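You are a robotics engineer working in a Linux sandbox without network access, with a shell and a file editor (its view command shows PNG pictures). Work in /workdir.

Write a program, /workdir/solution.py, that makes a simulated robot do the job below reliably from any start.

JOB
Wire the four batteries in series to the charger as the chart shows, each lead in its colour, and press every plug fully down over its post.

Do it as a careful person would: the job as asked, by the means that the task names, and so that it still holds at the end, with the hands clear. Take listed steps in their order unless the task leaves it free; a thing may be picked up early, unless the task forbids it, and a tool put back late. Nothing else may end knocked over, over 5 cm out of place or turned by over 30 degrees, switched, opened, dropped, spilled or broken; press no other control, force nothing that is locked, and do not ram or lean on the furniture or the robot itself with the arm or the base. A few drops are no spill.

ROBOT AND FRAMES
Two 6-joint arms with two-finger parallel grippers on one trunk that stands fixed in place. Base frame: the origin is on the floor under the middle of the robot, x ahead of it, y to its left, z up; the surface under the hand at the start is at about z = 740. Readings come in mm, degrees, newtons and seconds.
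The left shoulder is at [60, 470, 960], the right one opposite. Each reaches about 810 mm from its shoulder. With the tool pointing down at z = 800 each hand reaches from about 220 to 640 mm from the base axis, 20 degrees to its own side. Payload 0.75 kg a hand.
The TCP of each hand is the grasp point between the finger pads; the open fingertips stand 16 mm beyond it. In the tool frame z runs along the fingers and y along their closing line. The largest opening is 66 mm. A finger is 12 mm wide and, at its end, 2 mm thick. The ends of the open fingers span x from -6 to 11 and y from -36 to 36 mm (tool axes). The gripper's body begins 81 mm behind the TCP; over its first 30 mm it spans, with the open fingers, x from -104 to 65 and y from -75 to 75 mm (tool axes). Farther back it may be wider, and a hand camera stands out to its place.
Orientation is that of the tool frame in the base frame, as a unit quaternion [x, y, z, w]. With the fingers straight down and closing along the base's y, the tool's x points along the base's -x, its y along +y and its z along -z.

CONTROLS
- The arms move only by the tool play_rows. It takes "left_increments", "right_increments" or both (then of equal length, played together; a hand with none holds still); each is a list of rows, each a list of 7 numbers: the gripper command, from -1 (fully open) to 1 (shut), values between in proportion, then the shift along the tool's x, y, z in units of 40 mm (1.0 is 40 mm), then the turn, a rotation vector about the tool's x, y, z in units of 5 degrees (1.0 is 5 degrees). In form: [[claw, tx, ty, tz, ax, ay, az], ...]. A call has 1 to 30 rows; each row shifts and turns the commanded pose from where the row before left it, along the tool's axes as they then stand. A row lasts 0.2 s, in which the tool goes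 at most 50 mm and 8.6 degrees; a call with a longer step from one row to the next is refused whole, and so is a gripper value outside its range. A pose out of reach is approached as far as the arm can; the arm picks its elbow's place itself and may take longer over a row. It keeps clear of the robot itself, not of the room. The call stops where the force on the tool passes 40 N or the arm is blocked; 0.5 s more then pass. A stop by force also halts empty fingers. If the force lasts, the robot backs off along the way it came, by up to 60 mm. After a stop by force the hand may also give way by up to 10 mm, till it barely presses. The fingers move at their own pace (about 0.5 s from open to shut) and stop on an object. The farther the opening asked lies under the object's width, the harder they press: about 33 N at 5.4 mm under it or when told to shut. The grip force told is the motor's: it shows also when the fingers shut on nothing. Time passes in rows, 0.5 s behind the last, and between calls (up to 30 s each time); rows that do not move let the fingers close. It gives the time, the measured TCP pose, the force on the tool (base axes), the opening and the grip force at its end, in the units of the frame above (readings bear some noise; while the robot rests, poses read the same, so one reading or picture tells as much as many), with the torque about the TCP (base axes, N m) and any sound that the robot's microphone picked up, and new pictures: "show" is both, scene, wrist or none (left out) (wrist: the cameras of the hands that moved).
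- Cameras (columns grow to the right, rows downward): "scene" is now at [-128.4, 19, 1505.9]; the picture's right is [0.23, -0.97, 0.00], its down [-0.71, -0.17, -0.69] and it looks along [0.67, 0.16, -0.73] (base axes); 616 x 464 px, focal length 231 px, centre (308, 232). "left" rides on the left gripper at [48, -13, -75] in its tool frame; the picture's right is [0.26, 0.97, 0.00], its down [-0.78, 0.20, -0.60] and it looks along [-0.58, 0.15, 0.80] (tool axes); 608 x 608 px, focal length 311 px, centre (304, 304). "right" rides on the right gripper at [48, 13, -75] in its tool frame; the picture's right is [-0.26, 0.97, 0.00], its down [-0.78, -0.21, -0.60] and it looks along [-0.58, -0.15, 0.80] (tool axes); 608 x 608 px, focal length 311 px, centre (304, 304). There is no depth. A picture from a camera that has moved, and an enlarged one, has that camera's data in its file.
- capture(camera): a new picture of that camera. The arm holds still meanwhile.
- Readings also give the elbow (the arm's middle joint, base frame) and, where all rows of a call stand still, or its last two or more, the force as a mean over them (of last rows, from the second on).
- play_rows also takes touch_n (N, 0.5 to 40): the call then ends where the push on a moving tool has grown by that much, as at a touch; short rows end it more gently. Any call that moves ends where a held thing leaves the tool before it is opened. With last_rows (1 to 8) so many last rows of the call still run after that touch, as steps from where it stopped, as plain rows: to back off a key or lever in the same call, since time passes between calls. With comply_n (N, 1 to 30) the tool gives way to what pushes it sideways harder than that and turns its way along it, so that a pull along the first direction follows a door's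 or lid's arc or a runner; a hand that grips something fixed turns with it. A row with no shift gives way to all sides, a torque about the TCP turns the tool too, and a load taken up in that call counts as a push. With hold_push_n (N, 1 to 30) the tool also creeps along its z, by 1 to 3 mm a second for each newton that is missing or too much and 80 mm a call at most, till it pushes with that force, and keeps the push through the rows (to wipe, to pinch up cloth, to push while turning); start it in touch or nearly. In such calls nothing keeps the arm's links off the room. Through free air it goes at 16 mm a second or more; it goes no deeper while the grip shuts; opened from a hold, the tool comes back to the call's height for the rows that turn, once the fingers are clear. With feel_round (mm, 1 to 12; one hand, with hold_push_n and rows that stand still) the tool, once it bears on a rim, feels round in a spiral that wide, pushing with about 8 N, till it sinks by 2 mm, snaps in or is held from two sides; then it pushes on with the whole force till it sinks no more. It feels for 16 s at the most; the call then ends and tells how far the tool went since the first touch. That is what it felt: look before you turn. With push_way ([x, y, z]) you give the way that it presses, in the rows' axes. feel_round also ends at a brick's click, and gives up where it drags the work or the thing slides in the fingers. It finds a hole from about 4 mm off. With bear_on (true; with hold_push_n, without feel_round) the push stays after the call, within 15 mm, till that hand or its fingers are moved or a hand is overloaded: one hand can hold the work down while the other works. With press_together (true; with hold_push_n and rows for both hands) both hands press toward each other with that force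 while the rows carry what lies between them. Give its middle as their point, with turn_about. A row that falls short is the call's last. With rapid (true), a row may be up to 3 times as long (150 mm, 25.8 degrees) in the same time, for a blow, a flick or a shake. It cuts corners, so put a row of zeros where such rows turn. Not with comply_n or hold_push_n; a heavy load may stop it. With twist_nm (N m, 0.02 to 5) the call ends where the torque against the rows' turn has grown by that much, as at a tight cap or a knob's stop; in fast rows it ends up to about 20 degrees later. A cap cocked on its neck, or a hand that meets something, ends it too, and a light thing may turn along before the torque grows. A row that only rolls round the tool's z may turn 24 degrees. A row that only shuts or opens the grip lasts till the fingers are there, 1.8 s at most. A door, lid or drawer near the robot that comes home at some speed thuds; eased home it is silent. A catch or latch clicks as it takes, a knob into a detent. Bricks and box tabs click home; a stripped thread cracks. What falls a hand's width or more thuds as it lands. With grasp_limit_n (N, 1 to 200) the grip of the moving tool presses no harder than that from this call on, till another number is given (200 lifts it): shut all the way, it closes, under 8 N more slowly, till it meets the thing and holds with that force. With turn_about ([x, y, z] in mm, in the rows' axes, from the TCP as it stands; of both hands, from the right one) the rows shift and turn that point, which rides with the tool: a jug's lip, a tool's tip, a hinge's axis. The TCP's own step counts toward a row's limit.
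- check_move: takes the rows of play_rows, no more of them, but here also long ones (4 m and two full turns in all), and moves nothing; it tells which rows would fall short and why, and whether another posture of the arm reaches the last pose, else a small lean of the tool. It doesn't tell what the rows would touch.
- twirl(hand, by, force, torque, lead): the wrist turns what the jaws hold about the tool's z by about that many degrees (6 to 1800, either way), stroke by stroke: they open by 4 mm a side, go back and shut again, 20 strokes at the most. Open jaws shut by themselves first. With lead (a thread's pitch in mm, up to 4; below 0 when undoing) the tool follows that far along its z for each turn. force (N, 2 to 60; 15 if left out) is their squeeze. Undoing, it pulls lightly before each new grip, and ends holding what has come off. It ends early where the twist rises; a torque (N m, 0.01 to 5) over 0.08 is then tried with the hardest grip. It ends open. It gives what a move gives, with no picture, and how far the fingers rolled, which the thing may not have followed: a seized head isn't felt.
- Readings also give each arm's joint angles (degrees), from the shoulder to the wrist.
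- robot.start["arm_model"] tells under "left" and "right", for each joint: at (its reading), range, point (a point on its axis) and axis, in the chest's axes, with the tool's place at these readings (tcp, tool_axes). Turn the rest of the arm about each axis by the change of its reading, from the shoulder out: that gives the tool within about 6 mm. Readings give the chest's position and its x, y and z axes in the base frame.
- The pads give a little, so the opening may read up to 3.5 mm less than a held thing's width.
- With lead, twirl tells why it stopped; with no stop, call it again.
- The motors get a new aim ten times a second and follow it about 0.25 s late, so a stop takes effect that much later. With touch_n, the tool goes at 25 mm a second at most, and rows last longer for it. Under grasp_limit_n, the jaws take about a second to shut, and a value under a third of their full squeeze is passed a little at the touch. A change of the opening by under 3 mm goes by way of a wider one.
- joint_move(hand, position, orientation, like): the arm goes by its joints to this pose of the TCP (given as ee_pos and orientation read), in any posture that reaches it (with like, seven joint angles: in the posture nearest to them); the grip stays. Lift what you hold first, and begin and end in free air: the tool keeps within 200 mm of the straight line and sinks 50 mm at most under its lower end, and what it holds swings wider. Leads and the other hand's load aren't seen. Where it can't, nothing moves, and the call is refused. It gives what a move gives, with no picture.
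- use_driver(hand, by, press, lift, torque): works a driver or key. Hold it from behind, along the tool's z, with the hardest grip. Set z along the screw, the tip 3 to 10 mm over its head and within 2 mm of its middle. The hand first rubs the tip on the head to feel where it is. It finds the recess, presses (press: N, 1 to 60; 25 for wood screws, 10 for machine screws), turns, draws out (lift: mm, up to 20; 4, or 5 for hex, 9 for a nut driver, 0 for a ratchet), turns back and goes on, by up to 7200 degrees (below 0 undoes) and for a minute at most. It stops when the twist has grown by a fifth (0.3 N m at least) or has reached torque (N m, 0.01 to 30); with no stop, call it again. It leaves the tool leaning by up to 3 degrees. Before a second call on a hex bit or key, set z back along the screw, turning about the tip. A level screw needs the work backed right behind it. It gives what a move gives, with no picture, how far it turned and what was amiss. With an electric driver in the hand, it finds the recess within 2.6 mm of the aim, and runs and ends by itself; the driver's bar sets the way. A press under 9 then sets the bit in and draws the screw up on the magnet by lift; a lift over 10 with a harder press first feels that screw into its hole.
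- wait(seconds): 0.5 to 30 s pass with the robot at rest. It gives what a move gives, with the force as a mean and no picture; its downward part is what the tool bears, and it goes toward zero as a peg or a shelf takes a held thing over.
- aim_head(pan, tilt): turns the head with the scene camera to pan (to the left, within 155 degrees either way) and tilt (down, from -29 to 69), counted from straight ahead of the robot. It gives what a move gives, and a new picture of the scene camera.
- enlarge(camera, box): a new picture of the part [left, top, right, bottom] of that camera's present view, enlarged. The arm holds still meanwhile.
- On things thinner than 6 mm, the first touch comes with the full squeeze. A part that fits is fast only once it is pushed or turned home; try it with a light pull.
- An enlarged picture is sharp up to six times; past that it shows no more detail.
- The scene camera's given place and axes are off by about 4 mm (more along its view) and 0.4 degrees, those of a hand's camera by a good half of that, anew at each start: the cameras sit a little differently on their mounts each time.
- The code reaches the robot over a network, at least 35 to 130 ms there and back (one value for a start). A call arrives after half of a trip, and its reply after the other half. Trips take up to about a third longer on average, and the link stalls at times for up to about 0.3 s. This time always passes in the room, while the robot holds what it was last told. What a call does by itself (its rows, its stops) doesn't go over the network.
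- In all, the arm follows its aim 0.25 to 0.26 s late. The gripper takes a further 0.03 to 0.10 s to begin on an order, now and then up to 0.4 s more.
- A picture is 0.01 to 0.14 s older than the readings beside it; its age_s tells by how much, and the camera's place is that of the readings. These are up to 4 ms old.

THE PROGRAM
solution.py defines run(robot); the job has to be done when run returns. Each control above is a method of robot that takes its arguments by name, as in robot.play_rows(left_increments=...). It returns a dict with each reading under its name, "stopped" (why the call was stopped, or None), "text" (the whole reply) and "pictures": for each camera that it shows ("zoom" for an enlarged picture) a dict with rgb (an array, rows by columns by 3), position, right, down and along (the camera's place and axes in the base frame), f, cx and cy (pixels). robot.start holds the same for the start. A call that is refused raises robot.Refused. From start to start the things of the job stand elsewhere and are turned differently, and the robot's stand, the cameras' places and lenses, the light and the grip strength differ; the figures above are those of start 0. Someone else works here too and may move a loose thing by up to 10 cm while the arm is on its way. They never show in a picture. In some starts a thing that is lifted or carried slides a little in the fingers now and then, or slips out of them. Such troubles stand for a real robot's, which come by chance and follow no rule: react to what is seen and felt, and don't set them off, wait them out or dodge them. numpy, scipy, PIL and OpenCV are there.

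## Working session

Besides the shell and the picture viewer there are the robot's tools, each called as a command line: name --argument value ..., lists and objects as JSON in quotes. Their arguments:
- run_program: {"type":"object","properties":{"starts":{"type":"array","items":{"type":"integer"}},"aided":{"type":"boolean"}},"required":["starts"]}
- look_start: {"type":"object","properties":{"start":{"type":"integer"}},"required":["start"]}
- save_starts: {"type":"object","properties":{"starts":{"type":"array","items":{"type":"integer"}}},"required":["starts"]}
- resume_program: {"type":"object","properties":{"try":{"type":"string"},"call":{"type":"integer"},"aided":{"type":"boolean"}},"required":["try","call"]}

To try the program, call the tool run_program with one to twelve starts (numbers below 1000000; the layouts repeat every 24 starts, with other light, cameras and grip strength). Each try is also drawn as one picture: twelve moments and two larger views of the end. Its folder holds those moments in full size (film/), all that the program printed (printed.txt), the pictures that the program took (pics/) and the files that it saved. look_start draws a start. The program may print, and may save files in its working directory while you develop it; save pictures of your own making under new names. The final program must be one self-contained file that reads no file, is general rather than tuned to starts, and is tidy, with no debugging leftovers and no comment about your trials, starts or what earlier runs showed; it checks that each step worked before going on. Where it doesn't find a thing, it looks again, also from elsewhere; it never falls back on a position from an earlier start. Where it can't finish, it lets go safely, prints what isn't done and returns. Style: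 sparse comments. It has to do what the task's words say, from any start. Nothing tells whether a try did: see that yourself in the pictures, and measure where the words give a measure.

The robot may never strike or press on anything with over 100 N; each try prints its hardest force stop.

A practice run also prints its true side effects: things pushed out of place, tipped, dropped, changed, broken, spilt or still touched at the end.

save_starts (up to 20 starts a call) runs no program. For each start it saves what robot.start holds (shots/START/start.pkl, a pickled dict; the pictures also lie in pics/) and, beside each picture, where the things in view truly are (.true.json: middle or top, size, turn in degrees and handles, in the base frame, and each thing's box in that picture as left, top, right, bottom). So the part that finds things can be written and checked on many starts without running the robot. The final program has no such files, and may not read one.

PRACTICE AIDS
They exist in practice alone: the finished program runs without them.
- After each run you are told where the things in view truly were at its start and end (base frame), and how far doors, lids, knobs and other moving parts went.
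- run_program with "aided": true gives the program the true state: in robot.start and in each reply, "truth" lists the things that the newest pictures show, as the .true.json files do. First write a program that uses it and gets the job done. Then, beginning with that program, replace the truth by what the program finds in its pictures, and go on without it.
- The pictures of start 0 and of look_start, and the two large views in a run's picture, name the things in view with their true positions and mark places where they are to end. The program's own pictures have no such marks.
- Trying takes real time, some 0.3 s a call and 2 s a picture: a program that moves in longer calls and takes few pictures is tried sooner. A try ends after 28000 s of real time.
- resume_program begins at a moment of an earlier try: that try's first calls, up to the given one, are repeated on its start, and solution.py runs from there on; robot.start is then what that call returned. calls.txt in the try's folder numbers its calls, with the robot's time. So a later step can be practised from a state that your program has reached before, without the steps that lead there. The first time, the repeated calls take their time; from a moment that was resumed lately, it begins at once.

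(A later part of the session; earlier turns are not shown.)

View /workdir/viz/a.png

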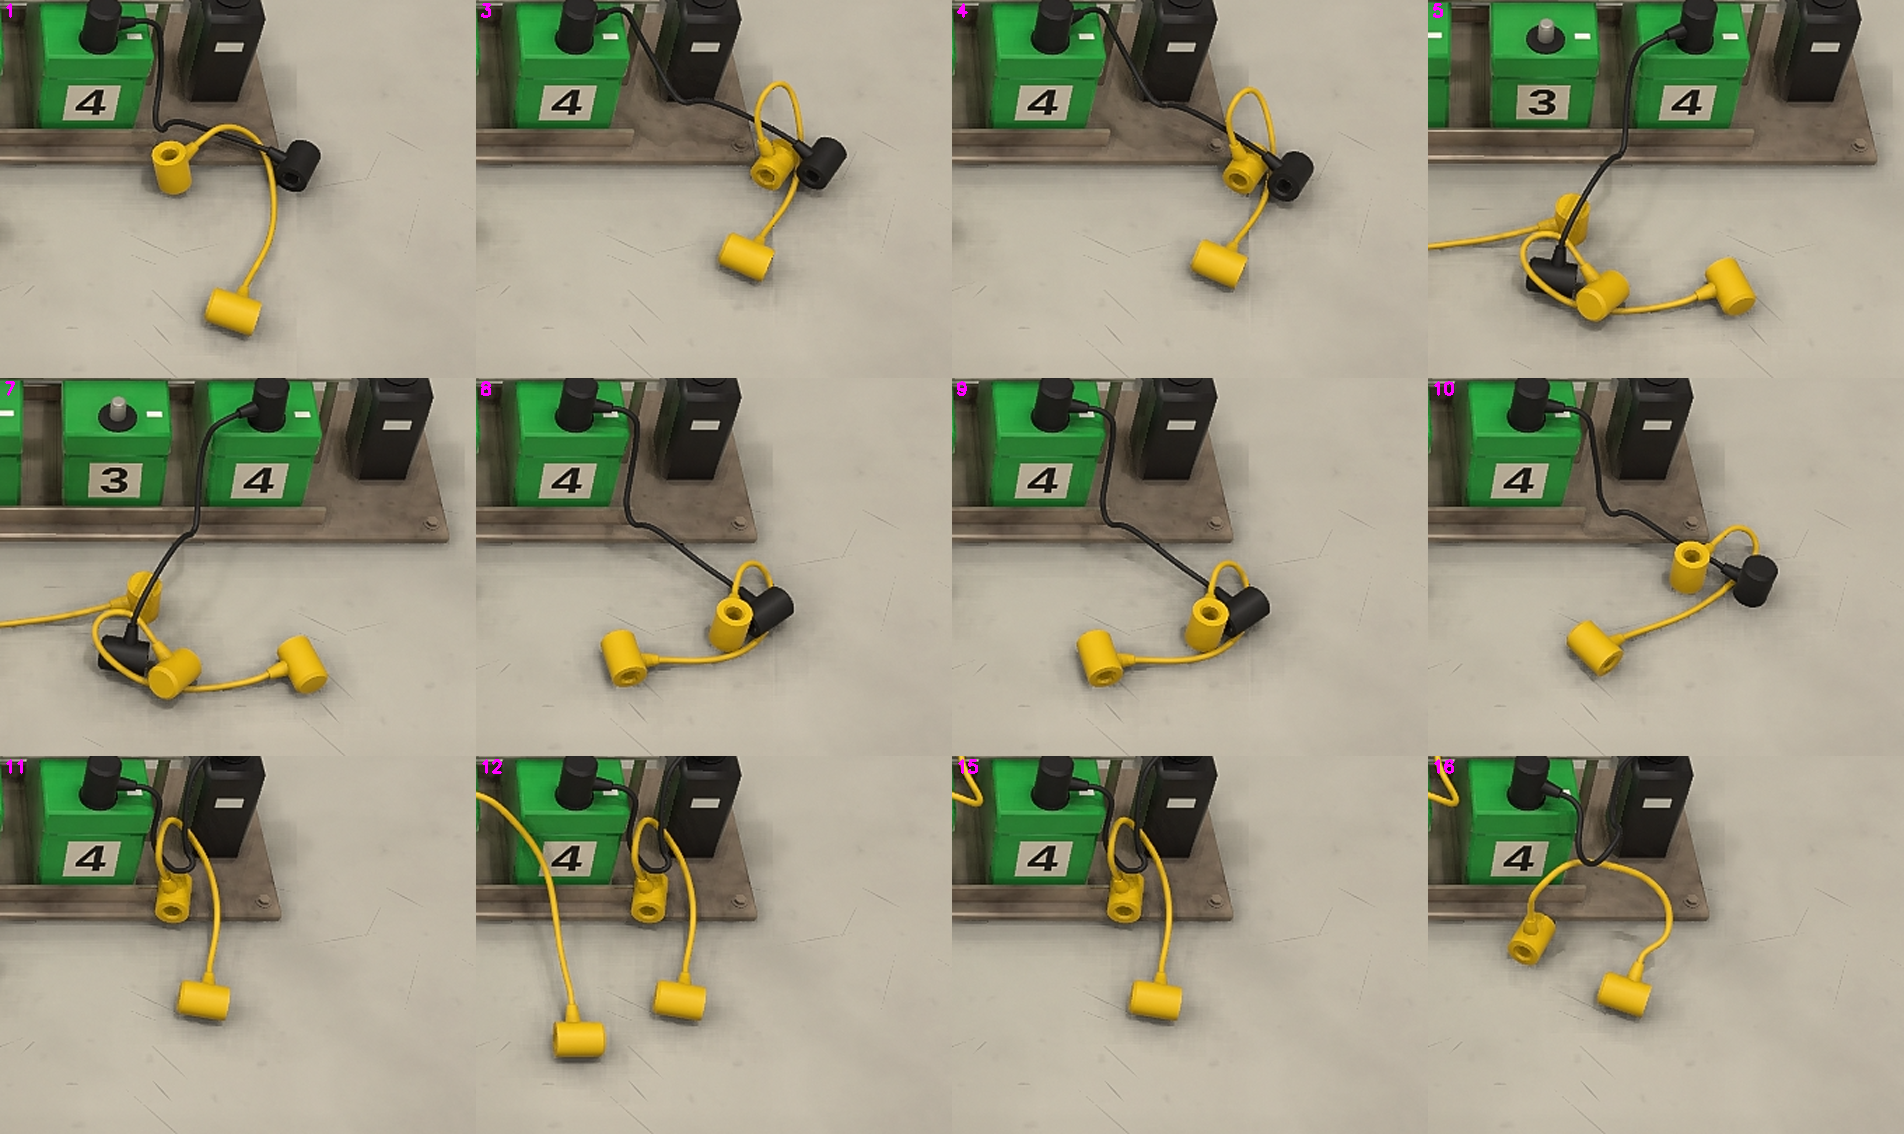

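```bash
cd /workdir && ls && wc -l vis.py dev.py model.py see.py kin.py arm.py plan.py job.py solution.py && df -h . && free -m
```

```text
a.txt
arm.py
arm_v1.py
arm_v2.py
arm_v4.py
b.txt
ba.pkl
ba.py
ba2.py
ba3.pkl
ba3.py
base.py
d1.txt
d2.txt
dbg.py
dev.py
dry.txt
ed.py
exp.py
exp2.py
exp3.py
expA.py
expB.py
expC.py
expD.py
expE.py
job.py
job_v1.py
job_v2.py
job_v3.py
job_v4.py
kin.py
last.py
lay.py
lg.sh
lib.py
lib2.py
log.txt
mk.sh
model.py
mont.py
ok_033.py
ok_034.py
ok_036.py
pics
pk.py
plan.py
plan_v1.py
plan_v2.py
plan_v3.py
plan_v4.py
probe.py
runs
see.py
see_v2.py
see_v3.py
see_v4.py
shots
sm.sh
solution.py
st.py
start0
survey.py
sv.py
t1.py
t10.py
t11.py
t12.py
t13.py
t14.py
t15.py
t16.py
t17.py
t18.py
t19.py
t2.py
t20.py
t21.py
t22.py
t23.py
t24.py
t25.py
t26.py
t27.py
t28.py
t3.py
t30.py
t31.py
t32.py
t33.py
t34.py
t4.py
t5.py
t6.py
t7.py
t8.py
t9.py
u.py
vis.py
viz
   284 vis.py
    41 dev.py
    64 model.py
   280 see.py
    51 kin.py
   285 arm.py
   401 plan.py
   424 job.py
  1830 solution.py
  3660 total
Filesystem      Size  Used Avail Use% Mounted on
/dev/vda        252G   22G   61G  26% /
               total        used        free      shared  buff/cache   available
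Mem:            3984         322        3413          13         480        3662
Swap:              0           0           0
```

```bash
cd /workdir && cat job.py
```

```text
# ---------------------------------------------------------------- the job

MOST_STEPS = 30


class Job:
    def __init__(self, robot):
        self.robot = robot
        self.arms = [Arm(robot, 'left'), Arm(robot, 'right')]
        self.home = {}  # post -> the plug on it
        self.plugs = []
        self.head = self.levelled = self.rack = self.bench = self.planner = self.plan = None

    def undone(self):
        return [post for _, *posts in CHART for post in posts if not (post in self.home and self.home[post].firm)]

    def next_link(self):
        """The colour and posts of the first lead that is not yet in place, and its plug that is, if any."""
        for colour, *posts in CHART:
            plugs = [self.home[post] for post in posts if post in self.home]
            if len(plugs) < 2:
                return colour, posts, plugs[0] if plugs else None

    # ------------------------------------------------------------ looking

    def overview(self):
        """The bench from the head, joined from three enlarged pictures."""
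        head = self.head
        far, near = head.project(np.array([[660, 0, TABLE + 140], [250, 0, TABLE]]))
        top, bottom = int(far[1]), int(near[1])
        width = min(int(np.ceil((bottom - top) * head.w / head.h)), head.w // 3)
        lefts = (head.w - 3 * width) // 2 + width * np.arange(3)
        tiles = [self.robot.enlarge(camera='scene', box=[int(x), top, int(x + width), bottom])['pictures']['zoom']
                 for x in lefts]
        return View({**tiles[0], 'rgb': np.hstack([tile['rgb'] for tile in tiles])})

    def prepare(self):
        """Find the rack, and learn from it where the head's camera and the hands truly are."""
        for pan, tilt in ((0, 50), (0, 44), (10, 54), (-10, 54)):
            self.head = View(self.robot.aim_head(pan=pan, tilt=tilt)['pictures']['scene'])
            view = self.overview()
            seen = find_rack(view)
            if seen is not None:
                break
        else:
            raise Retry('the batteries are not in sight')
        self.rack = turned(heading(seen[:3, 0]), view.on_plane(view.project(seen[:3, 3]), TABLE))
        self.levelled = self.rack @ inv(seen) @ view.T
        for arm in self.arms:
            arm.find_rack(arm.first_view, self.rack, 45)
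        self.planner = Planner(self.arms, self.rack)
        return view

    def survey(self):
        """With the hands out of the way, see that no plug has risen from its post and where the others lie."""
        for arm in self.arms:
            arm.park()
        view = self.bench = self.overview() if self.planner else self.prepare()
        view.T = self.levelled
        for post, plug in list(self.home.items()):
            plug.mate = None
            proud = standing_proud(view, plug)
            if proud is None:
                del self.home[post]
            elif plug.proud is None:
                others = [p.proud for p in self.home.values() if p.proud is not None]
                plug.firm &= plug.presses > 1 or proud < np.median(others or [proud]) + 1.1
                plug.proud = proud
            elif proud > plug.proud + 1.2:
                plug.firm = False
        open_ends = [self.home[a] if a in self.home else self.home[b] for _, a, b in CHART
                     if (a in self.home) != (b in self.home)]
        loose = []
        for colour in ('red', 'yellow', 'black'):
            missing = sum(post not in self.home for c, *posts in CHART if c == colour for post in posts)
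            if missing:
                loose += loose_plugs(view, self.rack, colour, missing)
        for plug in loose:
            plug.lead = next((p.lead for p in self.plugs if p.colour == plug.colour and norm(p.at - plug.at) < 12), None)
        pair_up(view, loose + open_ends)
        self.plugs = list(self.home.values()) + loose
        self.planner.update(self.plugs)
        log('survey', *('%s%s%.2f/%.0f%s' % (p.colour[0], p.at[:2].round().astype(int), p.share, angle(p.pose[:3, 2], UP), '~%.1f' % p.link if p.mate else '?') for p in loose))
        for p in loose:  #dev
            if p.mate and p.mate.post: log('  FREE', p.mate.post, 'D %.0f az %.0f' % (norm((p.at - p.mate.at)[:2]), heading(p.at - p.mate.at)), desc(p.pose), 'top rel %.0f' % wrap(heading(p.pose[:3, 2]) - heading(p.at - p.anchor)), 'share %.2f link %.2f' % (p.share, p.link))

    def search(self):
        """If the head does not see the plug that is needed next, look for it with the hands' cameras."""
        colour, _, anchor = self.next_link()
        for arm in self.arms:
            if anchor.mate if anchor else any(p.colour == colour and not p.post for p in self.plugs):
                return
            arm.travel(arm.lookout, look=True)
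            view = arm.look()
            arm.find_rack(view, self.rack, 45)
            arm.park()
            found = [plug for plug in loose_plugs(view, self.rack, colour, 6)
                     if all(norm(plug.at - p.at) > 30 for p in self.plugs)][:1]
            log('  search', arm.side, *(desc(p.pose) for p in found))
            if anchor:
                pair_up(view, found + [anchor])
            self.plugs += found

    def inspect(self, arm, plug):
        """Look at a plug from above it, and settle which way it lies."""
        view = arm.look()
        if plug.post:
            return self.bearings(arm, view, plug.post, 45)
        scale = view.scale(plug.at)
        expected = view.project(plug.at)
        allowed = cv2.circle(np.zeros_like(view.hidden), tuple(map(int, expected)), int(45 * scale), 1, -1)
        spots = blobs(view, plug.colour, 11 * scale, allowed)
        if not spots:
            raise Retry(f'the {plug.colour} plug is no longer where it was')
        spot = min(spots, key=lambda uv: norm(uv - expected))
        centre = view.eye + view.ray(spot) * norm(plug.at - view.eye)
        plug.sights = plug.sights[:1] + plug.sights[1:][-1:] + [(view, centre)]
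        poses, share = fit_plug(*zip(*plug.sights), plug.colour, plug.anchor)
        log('  inspect %.2f' % share, desc(poses[-1]), 'off', poses[-1][:3, 3] - plug.at)
        if share < 0.35 or norm(poses[-1][:3, 3] - plug.at) > 28:
            raise Retry(f'the {plug.colour} plug is no longer where it was')
        plug.pose[:3, :3] = poses[-1][:3, :3]
        plug.pose[2, 3] = resting_height(plug.pose)
        arm.shift(plug.at - poses[-1][:3, 3])

    def bearings(self, arm, view, post, span):
        view.hidden |= view.mask(*(apply(p.pose, PLUG) for p in self.home.values()), grow=2)
        if not any(arm.find_rack(view, self.rack, s, (*POSTS[post], TOP)) for s in (span, 60)):
            raise Retry('the rack is not in sight')

    def see_held(self, arm, view, colour):
        """Follow the plug in the fingers, where it may have slid or turned."""
        parts, last = plug_parts(colour), arm.hand @ arm.held
        (seen,), ((hits, n),) = fit([view], parts, [last], (2, 5), (12, 8, 5, 3, 2, 2), joined=True)
        if hits < 0.62 * n:
            starts = [align(view, parts, arm.hand @ turned(0, back=a) @ arm.held, 40) for a in (-30, -15, 0, 15, 30)]
            fits = [fit([view], parts, [last], (5, 15), (12, 8, 5, 3, 2, 2), starts=[T], joined=True) for T in starts]
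            (seen,), ((hits, n),) = max(fits, key=lambda found: found[1][0] @ [1, -0.62])
        held = inv(arm.hand) @ seen
        log('  held', held[:3, 3], held[:3, 2] * 57.3, '%.0f/%.0f' % (hits, n))
        if hits >= 0.62 * n:
            arm.held = held
        view.hidden |= view.mask(*(apply(arm.hand @ arm.held, P) for P in (PLUG, BOOT)), grow=2)

    def sight(self, plan, span=0):
        """The held plug in the frame of its seat, as the hand's camera sees the two."""
        arm = plan.arm
        view = arm.look()
        self.see_held(arm, view, plan.plug.colour)
        self.bearings(arm, view, plan.post, span)
        D = inv(frame(p=plan.goal[:3, 3])) @ arm.hand @ arm.held
        log('  foot', apply(D, (0, 0, -15)) + [0, 0, 15], 'lean', D[:2, 2] * 57.3, 'F', arm.force)
        return D

    # ------------------------------------------------------------ choosing

    def above(self, plug):
        """The loose leads that lie on this plug's lead."""
        return [p for p in self.plugs if p.mate and not p.post and not p.mate.post and p not in (plug, plug.mate)
                and lies_under(self.bench, plug, p)]

    def close_link(self, anchor, other):
        """Bring the free plug to the other post; failing that, stand it up or lay the whole lead anew."""
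        planner = self.planner
        if anchor.mate:
            plan = planner.second(anchor.mate, other)
            if plan.cost > 11:
                stand = planner.stand(anchor.mate, other)
                log('  second %.1f stand %.1f' % (plan.cost, stand.cost))
                if stand.cost < min(plan.cost + 2, 20):
                    return stand
            if plan.cost < 17:
                return plan
        return planner.first(anchor, anchor.post, other)

    def open_link(self, colour, posts):
        """Bring a lead's first plug to a post; failing that, lay that lead or one lying on it elsewhere."""
        planner = self.planner
        ends = [p for p in self.plugs if p.colour == colour and not p.post]
        free = [p for p in ends if p.mate and not self.above(p)]
        orders = [(a, b) for a, b in (posts, posts[::-1]) if POSTS[a][0] <= 0]
        # A plug whose mate is not seen goes first, for that may lie on the batteries.
        for group in ([p for p in ends if not p.mate], free):
            plans = [planner.first(p, *order) for p in group for order in orders]
            for plan in plans:
                if colour == 'yellow' and plan.plug.mate:  # leads are used up from the right, as the posts are
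                    plan.cost += (plan.plug.at[1] + plan.plug.mate.at[1]) / 300
            plan = cheapest(plans)
            if plan.cost > 24:
                plan = cheapest(planner.aside(p, planner.post(posts[0]) * [0.72, 0.7, 1]) for p in group)
            if plan.cost < np.inf:
                return plan
        return cheapest(planner.aside(p, (p.at + p.mate.at) / 2) for end in ends if end.mate for p in self.above(end))

    def miswired(self):
        """The later plug of a link, if the cable from one of its posts turns out to end in a loose plug."""
        for colour, *posts in CHART:
            if all(post in self.home for post in posts):
                for plug, post in product((p for p in self.plugs if p.colour == colour and not p.post), posts):
                    if trace(self.bench, colour, self.home[post].pose, plug.pose)[1] > max(0.85, plug.link + 0.15):
                        return self.home[posts[1]]

    def choose(self):
        for plug in self.home.values():
            if not plug.firm:
                return self.planner.again(plug)
        colour, posts, anchor = self.next_link()
        stray = self.miswired()
        for _ in range(5):
            if stray:
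                plan = self.planner.aside(stray, stray.at * [0.65, 1, 1])
            elif anchor:
                plan = self.close_link(anchor, posts[posts[0] == anchor.post])
            else:
                plan = self.open_link(colour, posts)
            if plan.cost == np.inf:
                break
            if self.planner.passable(plan):
                return plan
            log('  IMPASSABLE', plan.arm.side, plan.post, '%.1f' % plan.cost)
            self.planner.failed.append(plan)
        raise Retry(f'no way to take a {colour} lead')

    # ------------------------------------------------------------ handling

    def approach(self):
        """Go above the next plug and look, till the look bears the plan out."""
        plan = self.choose()
        for _ in range(5):
            self.plan, arm, plug = plan, plan.arm, plan.plug
            log('PLAN', arm.side, plug.colour, desc(plug.pose), '->', plan.post or plan.goal[:3, 3], 'boot %.0f' % yaw(plan.goal), '' if plan.landing is None else 'lay %.0f' % heading(plan.landing - plan.goal[:3, 3]), 'cost %.1f' % plan.cost, 'grip az %.0f tilt %.0f' % (heading(-plan.grip[:3, 0]), np.degrees(np.arcsin(-plan.grip[2, 0]))), arm.joints(plug.pose @ plan.grip).round())
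            for other in self.arms:
                if other is not arm:
                    other.park()
            arm.claw = OPEN_CLAW
            arm.travel(arm.within_reach(hovering(plug.pose @ plan.grip, 70)), look=True)
            before = plug.pose.copy()
            self.inspect(arm, plug)
            if gap(before, plug.pose)[1] > 5:
                plan = self.choose()
            if plan.arm is arm and plan.plug is plug and gap(arm.hand, plug.pose @ plan.grip)[1] < 22:
                return plan
        raise Retry(f'no good view of the {plug.colour} plug')

    def pick(self, plan):
        arm, plug = plan.arm, plan.plug
        parts = plug_parts(plug.colour)
        for height in (28, 0, 0, 0, 0):
            arm.move(hovering(plug.pose @ plan.grip, height), step=10, look=True)
            view = arm.look()
            if plug.post:
                self.bearings(arm, view, plug.post, 20)
            else:
                (seen,), ((hits, n),) = fit([view], parts, [plug.pose], (6, 3), (14, 10, 8, 5, 3, 2, 2),
                                            starts=[align(view, parts, plug.pose, 25)], joined=True)
                if hits < 0.35 * n:
                    raise Retry(f'lost sight of the {plug.colour} plug')
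                arm.shift(plug.at - seen[:3, 3])
                plug.pose[:3, :3] = seen[:3, :3]
            miss = (inv(plug.pose @ plan.grip) @ arm.hand)[:3, 3]
            log('  near', height, plug.post or '%.0f/%.0f' % (hits, n), desc(plug.pose), 'miss', miss)
            if not height and norm(miss * [1, 0.5, 1]) < 3:
                break
        arm.grip(1)
        log('  width', arm.width)
        by_ends = abs(plan.grip[2, 1]) > 0.5
        if abs(arm.width - (29 if by_ends else 21)) > 4:
            raise Retry(f'the fingers missed the {plug.colour} plug')
        arm.held = inv(arm.hand) @ plug.pose
        axis = arm.held[:3, 2]
        arm.held[:3, :3] = swing(axis, axis * ([0, 1, 0] if by_ends else [1, 0, 1])) @ arm.held[:3, :3]
        arm.held[1, 3] = 0
        arm.trail, arm.free_lag = [arm.hand], arm.lag.copy()

    def lift(self, plan):
        arm, plug = plan.arm, plan.plug
        if plug.post:
            del self.home[plug.post]
            plug.post, plug.firm = None, False
            arm.move(shifted(arm.hand, UP * 8), step=2, push=-10)
        arm.move(shifted(arm.hand, UP * 35), step=8, look=True)
        self.see_held(arm, arm.look(), plug.colour)

    def mount(self, plan):
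        """Lower the held plug over the tip of its post."""
        arm = plan.arm

        def lower(height, aim, span=0):
            if arm.margin(plan.goal @ inv(arm.held)) < 0.5:
                self.planner.adapt(plan)
            arm.move(shifted(plan.goal, (*aim, height)) @ inv(arm.held), step=6, look=True)
            return apply(self.sight(plan, span), (0, 0, -15)) - (*aim, -15)

        with suppress(Retry):  # from this high the rack may be out of view
            self.sight(plan, 45)
        for aim in [(0, 0)] * 3 + [(2.5, 0), (-2.5, 0), (0, 2.5), (0, -2.5)]:
            lower(31, aim, 25)
            lower(24, aim)
            if norm(lower(18.5, aim)[:2]) < 2.5 and lower(7, aim)[2] < 11.5:
                return
        raise Retry(f'the {plan.plug.colour} plug does not go onto {plan.post}')

    def insert(self, plan):
        """Push the held plug down its post as far as the fingers' friction allows."""
        arm, plug = plan.arm, plan.plug
        plug.pose, plug.post = turned(yaw(arm.hand @ arm.held), plan.goal[:3, 3]), plan.post
        self.home[plan.post] = plug
        if plan.landing is not None:
            self.planner.laid[plan.post].append(heading(plan.landing - plug.at))
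        arm.sink((plan.goal @ inv(arm.held))[:3, :3], arm.held[:3, 3], plug.at, (2, 4, 6, 8, 10), 1.0)
        arm.let_go(NARROW_CLAW)

    def see_posted(self, arm, plug):
        """The pose of a plug on its post, which may lean and stand proud."""
        view = arm.look()
        hidden = view.hidden.copy()
        self.bearings(arm, view, plug.post, 20)
        view.hidden = hidden
        seen = on_post(view, plug)
        if seen is None:
            del self.home[plug.post]
            raise Retry(f'the {plug.colour} plug did not stay on {plug.post}')
        return seen

    def press(self, arm, plug):
        """Press on top of a plug with shut fingers, and see and feel that it is fully down."""
        R = arm.hand[:3, :3]
        tip = FINGER[0 if R[2, 0] > 0 else 2] * [1, 0, 1]
        top = plug.at + 15 * UP
        for force in (20, 26, 26):
            for height in (14, 22, 30, 38):
                arm.move(frame(R, top + height * UP - R @ tip), step=10)
                if apply(arm.hand, tip)[2] > top[2] + 8:
                    break
            arm.grip(1, look=True)
            if arm.width > 6:
                arm.let_go()
                continue
            seen = self.see_posted(arm, plug)
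            aim = apply(seen, (0, 0, 17))
            if norm(seen[:3, 3] - plug.at) < 3.5:
                aim[:2] = top[:2]
            for _ in range(3):
                arm.move(frame(R, aim - R @ tip), step=4)
                if norm((apply(arm.hand, tip) - aim)[:2]) < 2.5:
                    break
            arm.sink(R, tip, top, (5, 12, force), -5)
            self.bearings(arm, arm.look(), plug.post, 20)
            felt = apply(arm.hand, tip) - top
            log('  press', felt, 'F', arm.force)
            plug.pose, plug.proud, plug.presses = turned(yaw(seen), plug.at), None, plug.presses + 1
            plug.firm = -3 < felt[2] < 2.2 and norm(felt[:2]) < 9
            arm.move(arm.hand)
            if plug.firm:
                break
        arm.move(hovering(arm.hand, 30), step=15)
        if not plug.firm:
            raise Retry(f'the {plug.colour} plug does not go fully down on {plug.post}')
        self.planner.forgive()

    def step(self):
        for arm in self.arms:
            arm.trail = []
        if self.next_link():
            self.search()
        plan = self.plan = self.approach()
        arm, plug = plan.arm, plan.plug
        if plug.post and not plug.firm:
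            return self.press(arm, plug)
        self.pick(plan)
        self.lift(plan)
        if plan.post:
            self.planner.adapt(plan)
        arm.move(*plan.route(arm.hand, arm.held), step=22, look=bool(plan.post))
        if plan.post:
            checkpoint('mount', self, plan)
            self.mount(plan)
            self.insert(plan)
            self.press(arm, plug)
        else:
            self.planner.stood += 1
            arm.move(shifted(plan.goal, UP * 8) @ inv(arm.held), step=8)
            arm.move(plan.goal @ inv(arm.held), step=4)
            arm.let_go()
            arm.move(hovering(arm.hand, 40), step=10)

    def recover(self):
        """Put back what is held and get the hands clear, as far as each move allows."""
        plan = self.plan
        if plan:
            self.planner.failed.append(plan)
            if plan.post and plan.arm.trail and plan.post not in self.home:
                # The plug may have ended on the post; the next survey tells.
                self.home[plan.post] = Plug(plan.plug.colour, plan.goal, plan.post)
        for arm in self.arms:
            for action in (arm.put_back, arm.withdraw, arm.resume, arm.park):
                try:
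                    action()
                except (Retry, self.robot.Refused) as trouble:
                    print('While getting clear:', trouble)


def run(robot):
    robot = Counting(robot)  #dev
    job = Job(robot)
    for _ in range(MOST_STEPS):
        job.plan = None
        if job.planner: checkpoint('step', job)
        if len(TROUBLES) > MOST_TROUBLES: break  #dev
        try:
            job.survey()
            if not job.undone():
                print('All plugs are down on their posts.')
                return
            checkpoint('plan', job)
            job.step()
        except Exception as trouble:
            print('Starting the step anew:', trouble)
            note(trouble)  #dev
            job.recover()
    for arm in job.arms:
        arm.park()
    print('Not done: no plug is known to be fully down on', ', '.join(job.undone()))
```

```bash
cd /workdir && cat plan.py
```

```text
# ---------------------------------------------------------------- planning

def side_grip(azimuth, tilt):
    """The fingers' frame in that of a plug which they hold by its sides, and the cost of that grip."""
    R, aside = ori(azimuth, tilt), abs(wrap(2 * azimuth)) / 2
    if aside <= 30:
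        height, depth, cost = 3, 7 + 3.5 * ramp(abs(tilt), 25, 40), (aside / 40) ** 2
    else:  # the boot is under a finger, so only the plug's top can be held
        height, depth, cost = 4.3 + 4.7 * abs(R[2, 2]) + 5 * abs(R[2, 0]), 11, 3
    return frame(R, UP * height - depth * R[:, 2]), cost + min(((tilt - 30) / 22) ** 2, 2 + abs(tilt - 30) / 30)


def fine_grips():
    """The grips with which a plug can go onto a post, their costs, and how it leans with each when stood on the table."""
    found = []
    for azimuth, tilt in product(range(0, 360, 10), range(-50, 66, 5)):
        grip, cost = side_grip(azimuth, tilt)
        lean = np.clip(tilt - np.clip(tilt, -22, 35), -22, 22)
        R = Rot.from_rotvec(lean * grip[:3, 1], degrees=True).as_matrix()
        found.append((grip, cost, frame(R, UP * (1 + abs(lean) / 7))))
    return map(np.array, zip(*found))


def rough_grips():
    """Grips that only serve to move a plug: those from the sides and below, and those by its two ends."""
    sides = [side_grip(azimuth, tilt)[0] for azimuth, tilt in product(range(0, 360, 15), range(-180, 180, 15))
             if abs(tilt) > 55 and (abs(tilt) <= 105 or abs(wrap(2 * azimuth)) <= 60)]
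    ends = [frame(ori(azimuth, 90)) @ turned(roll, (0, 0, -9)) for azimuth in range(0, 360, 10) for roll in (-90, 90)]
    return np.array(sides + ends)


GRIPS, GRIP_COST, LEANS = fine_grips()
ROUGH = rough_grips()
# How a plug may be turned when it is let go on the table, upright or on its side, and the cost of that.
RESTS = [(turned(0, back=rise) @ frame(Rot.from_euler('X', roll, degrees=True).as_matrix()),
          4 * (abs(roll) > 45) + abs(rise) / 20 + abs(roll - round(roll / 90) * 90) / 20)
         for roll in (0, -20, 20, -90, 90, -70, 70, -115, 115) for rise in (0, -20, 20, 45) if rise < 45 or abs(roll) > 45]
AROUND = np.arange(-180, 180, 10)
LANDING = 197.0  # this far from a post the free plug of a lead is set down,
LAID = 160.0  # and to about this distance it is drawn
SKEWS = (-45, 45)  # the boot on the post is turned so far from that way, to tip the free plug to a known side
LYING = ((21, 25), (30, 58), (37, 10), (54, 10), (75, 5))  # how it may then lie: turn of its top, rise of its boot
STOOD = 172.0  # this far from the post it stands upright
HANG = 270.0  # a plug this high above the table has its mate hanging free,
OVERHANG = 50.0  # this far out along the boot
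TIPS = np.vstack([P[:4] * (1 - t) + P[4:] * t for P in fingers(OPEN) + fingers(21) for t in (0, 0.3)])
BODY = np.vstack([P[:4] * (1 - t) + P[4:] * t for P in fingers(OPEN) for t in (0.65, 1)] + fingers(OPEN, FINGER_ROOT)
                 + [lattice(-15, 15, -75, 75, -77, -77), lattice(35, 65, -30, 30, -79, -79),
                    lattice(65, 65, -30, 30, -110, -110), lattice(-115, -60, -21, 21, -95, -95),
                    lattice(-115, -115, -21, 21, -135, -135), box(-30, 30, -30, 30, -175, -135)])
JAW = lattice(0, 0, -24, 24, 15, 15, 8)


def yaw(T):
    """Which way a plug's boot would point if it were stood up."""
    return heading(swing(T[:3, 2], UP) @ T[:3, 0])


def placed(poses, P):
    return P @ np.swapaxes(poses[:, :3, :3], 1, 2) + poses[:, None, :3, 3]


def likeness(poses, T):
    """3 for a pose that is turned as T is, 2.7 at about 30 degrees from it."""
    return np.einsum('nij,ij->n', poses[:, :3, :3], T[:3, :3])


def from_cables(P, plugs):
    """How far, seen from above, each point is from the cables of the plugs."""
    cables = np.vstack([p.cable for p in plugs if p.mate] + [np.full(3, 1e4)])
    return norm((P[..., None, :] - cables)[..., :2]).min(-1)


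def landings(anchor, skew):
    """The poses that the free plug may come to rest in, given the plug on the post."""
    side, way = np.sign(skew), heading(anchor[:3, 0]) - 0.82 * skew
    if not skew:
        return [turned(way + 180, (*(anchor[:3, 3] + STOOD * toward(way))[:2], TABLE + 15))]
    poses = []
    for turn, rise in LYING:
        z, x = toward(way + side * turn), turned(way + side * (turn + 90), back=rise)[:3, 0]
        poses.append(frame(np.column_stack([x, np.cross(z, x), z]), (*(anchor[:3, 3] + LAID * toward(way))[:2], TABLE + 11)))
    return poses


class Plan:
    """One pick and place, to a post or to the table. goal is the plug's pose at the end, landing its mate's place."""

    def __init__(self, cost, arm=None, plug=None, grip=None, goal=None, post=None, landing=None):
        self.cost, self.arm, self.plug, self.grip = cost, arm, plug, grip
        self.goal, self.post, self.landing = goal, post, landing

    def route(self, start, held):
        """The hand's way from having lifted the plug to holding it above its goal."""
        if self.landing is not None:
            return self.laying(start, held)
        if self.post:
            return self.circling(start, shifted(self.goal, UP * 70) @ inv(held))
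        return self.arm.sweep(start, shifted(self.goal, UP * 30) @ inv(held))

    def laying(self, start, held):
        """Lift the lead till its free plug hangs, set that down and draw it along."""
        arm, plug = self.arm, self.plug
        tail = plug.mate.at if plug.mate else np.array([EDGE + 10, plug.at[1], TABLE])
        back = unit((plug.at - tail) * [1, 1, 0])
        radius = min(norm(plug.at - tail), 205)
        rise = [tail + radius * (back * np.cos(a) + UP * np.sin(a)) for a in np.radians((25, 42, 60, 77))]
        rise = [p for p in rise if p[2] > start[2, 3]] + [np.append((tail + 45 * back)[:2], TABLE + HANG)]
        lift = [arm.within_reach(frame(start[:3, :3], p)) for p in rise]
        boot = toward(yaw(self.goal))
        over = (self.landing - OVERHANG * boot)[:2]
        end = self.goal[:3, 3] + (20 * boot + 40 * UP if self.post else 20 * UP)
        way = [*np.linspace((*over, TABLE + HANG), (*over, TABLE + 205), 6), *np.linspace((*over, TABLE + 205), end, 10)]
        down = [arm.within_reach(frame(self.goal[:3, :3], p) @ inv(held)) for p in way]
        return lift + arm.sweep(lift[-1], down[0]) + down[:1] * 4 + down

    def circling(self, start, end):
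        """Take a lead's second plug up and round the first."""
        arm, anchor = self.arm, self.plug.anchor
        out, to = start[:3, 3] - anchor, end[:3, 3] - anchor
        way = unit(out * [1, 1, 0])
        lift = [frame(start[:3, :3], anchor + way * min(s, out @ way) + UP * h) for s, h in ((160, -10), (125, 80))]
        lift = [arm.within_reach(T) for T in lift if T[2, 3] > start[2, 3]] or [start]
        out = lift[-1][:3, 3] - anchor

        def track(t):
            flat = toward(heading(out) + t * wrap(heading(to) - heading(out)))
            return anchor + flat * ((1 - t) * norm(out[:2]) + t * norm(to[:2])) + UP * ((1 - t) * out[2] + t * to[2])

        return lift + arm.sweep(lift[-1], end, track)


def cheapest(plans):
    return min(plans, key=lambda plan: plan.cost, default=Plan(np.inf))


class Planner:
    def __init__(self, arms, rack):
        self.arms, self.rack = arms, rack
        self.plugs, self.tables = [], {}
        self.laid = {post: [] for post in POSTS}  # the ways in which a lead has already been laid from each post
        self.forgive()

    def forgive(self):
        self.failed, self.stood = [], 0

    def blame(self, arm, grips):
        """What the grips cost for being like one that has failed."""
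        return sum(2 * ramp(likeness(grips, plan.grip), 2.7, 3) for plan in self.failed if plan.arm is arm)

    def update(self, plugs):
        if [p for p in plugs if p.post] != self.posted():
            self.tables = {}
        self.plugs = plugs

    def post(self, name):
        return apply(self.rack, (*POSTS[name], SEAT))

    def posted(self, but=None):
        return [p for p in self.plugs if p.post and p is not but]

    def loose(self, but):
        """The plugs on the table, but for those of one lead."""
        return [p for p in self.plugs if not p.post and p not in (but, but.mate)]

    def room(self, P, plugs=(), blocks=BLOCKS):
        """Distance of points from the table, the rack and the plugs."""
        Q = apply(inv(self.rack), P).astype(np.float32)
        d = np.full(Q.shape[:-1], np.inf)
        for block in blocks.astype(np.float32):
            d = np.minimum(d, norm(np.maximum(np.maximum(block[::2] - Q, Q - block[1::2]), 0)))
        for plug in plugs:
            for ball in plug.balls():
                d = np.minimum(d, norm(P - ball[:3]) - ball[3])
        return d

    def nearness(self, hands, plugs, blocks=BLOCKS):
        cost = np.zeros(len(hands))
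        for P, least, enough in ((TIPS, 0.01, 3), (BODY, 4, 18)):
            ok = np.isfinite(cost)
            if ok.any():
                near = [p for p in plugs if norm(hands[ok, :3, 3] - p.at).min() < norm(P).max() + 50]
                d = self.room(placed(hands[ok], P), near, blocks).min(1)
                cost[ok] += np.where(d > least, 4 * ramp(d, enough, least) ** 2, np.inf)
        return cost

    def risk(self, arm, hands, plugs):
        """Cost of hand poses: it grows near joint limits and near things."""
        margin = arm.margin(hands)
        cost = np.where(margin > 0, 3 * ramp(margin, 14, 0) ** 2 + 4 * ramp(margin, 4, 0), np.inf)
        cost[margin > 0] += self.nearness(hands[margin > 0], plugs)
        return cost

    def access(self, arm, hands, plugs):
        """The same for poses that are reached and left along the fingers."""
        cost = np.where(hands[:, 2, 2] < -0.4, 0, np.inf)
        for height in (0, 25, 48, 70):
            ok = np.isfinite(cost)
            if not ok.any():
                break
            T = hovering(hands[ok], height)
            if height:
                free = self.room(placed(T, BODY), plugs).min(1) > 5
                if height < 70:
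                    free &= np.minimum(arm.margin(T), arm.margin(frame(p=UP * 0.73 * height) @ hands[ok])) > 0
                cost[ok] += np.where(free, 0, np.inf)
            else:
                cost[ok] = self.risk(arm, T, plugs)
        return cost

    def crowding(self, hands, others):
        """Cost of hand poses near loose plugs, or with the cable of one between the fingers."""
        cost = self.nearness(hands, others, BLOCKS[:0])
        if len(hands):
            jaws = placed(hands, JAW)
            cost += 10 * ramp(from_cables(jaws, others).min(1), 16, 8) * ramp(jaws[..., 2].min(1) - TABLE, 22, 14)
        return cost

    def grasp(self, arm, hands, plugs, cable=None):
        """Cost of taking hold at these hand poses, where a cable may arch overhead."""
        cost = self.access(arm, hands, plugs)
        ok = np.isfinite(cost)
        if cable is not None and ok.any():
            P = (cable[2::3] - hands[ok, None, :3, 3]) @ hands[ok, :3, :3]
            cost[ok] += 4 * ramp(norm(P[:, :, None] - BODY).min((1, 2)), 22, 10)
        return cost

    def take(self, arm, plug, grips=GRIPS, costs=GRIP_COST):
        """Cost of each grip on a plug where it is; the one that the hand is ready for comes cheaper."""
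        hands, mate, others = plug.pose @ grips, plug.mate, self.loose(plug)
        cable = None if plug.anchor is None else arch(plug.pose, mate.pose)
        cost = costs + self.grasp(arm, hands, self.posted(plug) + [mate] * bool(mate), cable) + self.blame(arm, grips)
        ok = np.isfinite(cost)
        cost[ok] += self.crowding(hands[ok], others)
        if mate and not mate.post:  # as it tips over, the trailing plug can hook a cable at its foot
            cost += 7 * ramp(from_cables(mate.at, others), 26, 18)
        if norm(arm.hand[:3, 3] - plug.at) < 110:
            cost -= 0.8 * ramp(likeness(hands, arm.hand), 2.5, 3)
        return cost

    def put(self, arm, post):
        """Cost of holding a plug on a post, by the way its boot points and by grip, and the wrist's winding."""
        if (arm, post) not in self.tables:
            hands = np.array([turned(a, self.post(post)) for a in AROUND])[:, None] @ GRIPS[None]
            cost = self.risk(arm, hands, [p for p in self.posted() if p.post != post])
            cost[arm.margin(frame(p=UP * 70) @ hands) < 0] = np.inf
            cost += 6 * ramp(GRIPS[:, 2, 0], -0.2, 0.2) + np.where(GRIPS[:, 2, 0] > 0.2, np.inf, 0)  # fingers hide the post
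            ok = np.isfinite(cost)
            cameras = (hands[ok] @ inv(arm.tips) @ arm.camera)[:, None, :3, :]
            rays = apply(self.rack, lattice(-55, 55, -176, 176, TOP, TOP)) - UP * 25 - cameras[..., 3]
            in_view = np.sum(unit(rays) * cameras[..., 2], -1) > 0.72
            cost[ok] += 5 * ramp(np.sum(in_view * ramp(norm(rays), 330, 150), -1), 14, 2)
            self.tables[arm, post] = cost, arm.winding(hands)
        return self.tables[arm, post]

    def closing(self, arm, pose, anchor, post):
        """Cost of bringing a lead's second plug from pose to a post, the first being home at anchor."""
        cost, winding = self.put(arm, post)
        before, after = heading(anchor[:3, 3] - pose[:3, 3]), heading(anchor[:3, 3] - self.post(post))
        bow = wrap(AROUND - after)
        natural = wrap(after - before) + bow - wrap(yaw(pose) - before)
        best_bow = np.clip(-wrap(yaw(anchor) - after - 180), -55, 55)
        # The wrist has to turn the way that does not wind the cable up.
        unwound = abs(winding - arm.winding(pose @ GRIPS) - natural[:, None]) < 150
        return np.where(unwound, cost + (((bow - best_bow) / 45) ** 2)[:, None], np.inf)

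    def second(self, plug, post):
        plans = []
        for arm in self.arms:
            cost = self.take(arm, plug) + self.closing(arm, plug.pose, plug.mate.pose, post)
            a, g = np.unravel_index(cost.argmin(), cost.shape)
            plans.append(Plan(cost[a, g], arm, plug, GRIPS[g], turned(AROUND[a], self.post(post)), post))
        return cheapest(plans)

    def chances(self, post, other, skew):
        """The best hand poses for taking a free plug on to the other post, and their cost.

        They are given for each way that the boot on the first post may point, and each of its landings.
        """
        if (post, other, skew) not in self.tables:
            arms = [arm for arm in self.arms if self.put(arm, other)[0].min() < 12]
            table = self.tables[post, other, skew] = {}
            for i, boot in enumerate(AROUND):
                anchor = turned(boot, self.post(post))
                poses = landings(anchor, skew)
                spot = poses[0][:3, 3]
                if arms and self.room(spot + UP * 70, (), BLOCKS[:5]) > 48 and spot[0] < self.rack[0, 3]:
                    plugs = [p for p in self.posted() if p.post != post] + [Plug(None, anchor)]
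                    costs = GRIP_COST + [np.min([self.grasp(arm, pose @ GRIPS, plugs, arch(pose, anchor))
                                                 + self.closing(arm, pose, anchor, other).min(0) for arm in arms], 0)
                                         for pose in poses]
                    best = costs.argsort(1)[:, :20]
                    table[i] = np.array(poses)[:, None] @ GRIPS[best], np.take_along_axis(costs, best, 1)
        return self.tables[post, other, skew]

    def outlook(self, post, other, skew, others):
        """For each way that a first plug's boot may point, the likely cost of the second among other loose plugs."""
        expected = np.full(len(AROUND), np.inf)
        for i, (hands, costs) in self.chances(post, other, skew).items():
            ok, costs = costs < 16, np.minimum(costs, 16)
            costs[ok] += self.crowding(hands[ok], others)
            expected[i] = np.minimum(costs.min(1), 16).mean()
        beside = np.minimum(expected, 14)
        return (4 * expected + np.roll(beside, 1) + np.roll(beside, -1)) / 6

    def clutter(self, P, others):
        """Cost of laying a lead along the points P among other loose plugs."""
        cost = 0.0
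        if others:
            cost += 8 * ramp(min(norm((P - p.at)[:, :2]).min() for p in others), 65, 25) ** 2
            cost += 2.5 * ramp(from_cables(P, others).min(), 28, 10)
        return cost + 20 * ramp(P[:, 0].min() - EDGE, 45, 10)

    def first(self, plug, post, other):
        """Bring a lead's first plug to a post, and lay the second where it can be taken next."""
        here, others, plans = self.post(post), self.loose(plug), []
        takes = [self.take(arm, plug) for arm in self.arms]
        for skew in SKEWS:
            draws = [here + np.outer((LAID, LANDING), toward(boot - skew)) for boot in AROUND]
            laying = self.outlook(post, other, skew, others) + [self.clutter(P, others) for P in draws]
            for azimuth in self.laid[post]:
                laying += 4 * ramp(abs(wrap(AROUND - skew - azimuth)), 25, 5)
            for arm, take in zip(self.arms, takes):
                if (arm, post, skew) not in self.tables:
                    high = np.array([turned(boot, P[1] - OVERHANG * toward(boot) + UP * (HANG - SEAT))
                                     for boot, P in zip(AROUND, draws)])
                    self.tables[arm, post, skew] = 4 * ramp(arm.margin(high[:, None] @ GRIPS[None]), 2, -12)
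                cost = take + self.put(arm, post)[0] + self.tables[arm, post, skew] + laying[:, None]
                a, g = np.unravel_index(cost.argmin(), cost.shape)
                plans.append(Plan(cost[a, g], arm, plug, GRIPS[g], turned(AROUND[a], here), post, draws[a][1]))
        return cheapest(plans)

    def stand(self, plug, other):
        """Stand a lead's free plug upright, where it can be taken on to the other post."""
        anchor, others, plans = plug.mate, self.loose(plug), []
        outlooks = self.outlook(anchor.post, other, 0, others)
        for arm in self.arms:
            take = self.take(arm, plug)
            g = np.nonzero(take < 14)[0]
            for a, outlook in zip(AROUND, outlooks):
                astray = abs(wrap(a - yaw(anchor.pose)))
                if not len(g) or astray > 45 or outlook > 12:
                    continue
                (upright,) = landings(turned(a, anchor.at), 0)
                for twist in (-20, 0, 20):
                    goals = upright @ turned(twist) @ LEANS[g]
                    hands = goals @ GRIPS[g]
                    turn = abs(arm.joints(hands) - arm.joints(plug.pose @ GRIPS[g])).max(1)
                    cost = (take[g] + self.access(arm, hands, self.posted() + others) + 20 * ramp(turn, 110, 190) + outlook
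                            + self.clutter(upright[None, :3, 3], others) + (astray / 25) ** 2 + abs(twist) / 20 + 3 * self.stood)
                    plans.append(Plan(cost.min(), arm, plug, GRIPS[g[cost.argmin()]], goals[cost.argmin()]))
        return cheapest(plans)

    def again(self, plug):
        """Press a plug on a post once more."""
        a = abs(wrap(AROUND - yaw(plug.pose))).argmin()
        costs = [GRIP_COST + self.put(arm, plug.post)[0][a] + self.blame(arm, GRIPS) for arm in self.arms]
        return cheapest(Plan(cost.min(), arm, plug, GRIPS[cost.argmin()], plug.pose, plug.post)
                        for arm, cost in zip(self.arms, costs))

    def aside(self, plug, near):
        """Lay a lead out afresh on a free part of the table near a given point, best with its plugs upright."""
        spots, others = [], self.loose(plug)
        for x, y, a in product(range(345, 446, 25), range(-450, 451, 50), (-110, -90, -70, 70, 90, 110)):
            line = np.array([x, y, TABLE + 15]) + np.outer(np.linspace(0, SPAN, 12), toward(a))
            cost = norm((line.mean(0) - near)[:2]) / 100 + 10 * ramp(self.room(line + UP * 60, (), BLOCKS[:5]).min(), 80, 40)
            spots.append((cost + 2 * self.clutter(line, others), turned(a, line[0])))
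        spots = sorted(spots, key=lambda spot: spot[0])[:30]
        grips, costs = np.vstack([GRIPS, ROUGH]), np.append(GRIP_COST, np.full(len(ROUGH), 7))
        plans = []
        for arm in self.arms:
            take = self.take(arm, plug, grips, costs)
            g = take.argsort()[:60]
            for (cost, spot), (rest, unrest) in product(spots, RESTS) if take.min() < np.inf else ():
                goal = spot @ rest
                goal[2, 3] = resting_height(goal) + 1
                hands = goal @ grips[g]
                high = frame(p=spot[:3, 0] * (SPAN - 10) + UP * HANG) @ hands
                cost += unrest + 6 * (goal[0, 2] > 0.7)  # a plug whose top faces the rack is hard to take again
                if cost + take.min() < cheapest(plans).cost:
                    cost = cost + take[g] + self.access(arm, hands, self.posted(plug) + others) + 4 * ramp(arm.margin(high), 2, -12)
                    plans.append(Plan(cost.min(), arm, plug, grips[g[cost.argmin()]], goal, None, apply(spot, (SPAN + 40, 0, 0))))
        return cheapest(plans)

    def passable(self, plan):
        """Whether the arm can go the whole way without the hand touching the rack or its plugs."""
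        start = shifted(plan.plug.pose @ plan.grip, UP * 35)
        path = straight(start, plan.route(start, inv(plan.grip)), 40)
        posted = self.posted(plan.plug)
        log('   route room %.0f' % self.room(placed(path, BODY), posted).min(), 'n', len(path))
        return plan.arm.can_follow(path) and self.room(placed(path, BODY), posted).min() > 2

    def adapt(self, plan):
        """Turn the goal about its post a little, if the way that the plug has come to be held calls for it."""
        turns = np.array([0, -8, 8, -16, 16, -24, 24])
        goals = np.array([plan.goal @ turned(a) for a in turns])
        hands = goals @ inv(plan.arm.held)
        cost = self.risk(plan.arm, hands, self.posted(plan.plug)) + abs(turns) / 10
        plan.goal = goals[np.argmin(cost + 10 * ramp(plan.arm.margin(frame(p=UP * 60) @ hands), 1, -4))]
```

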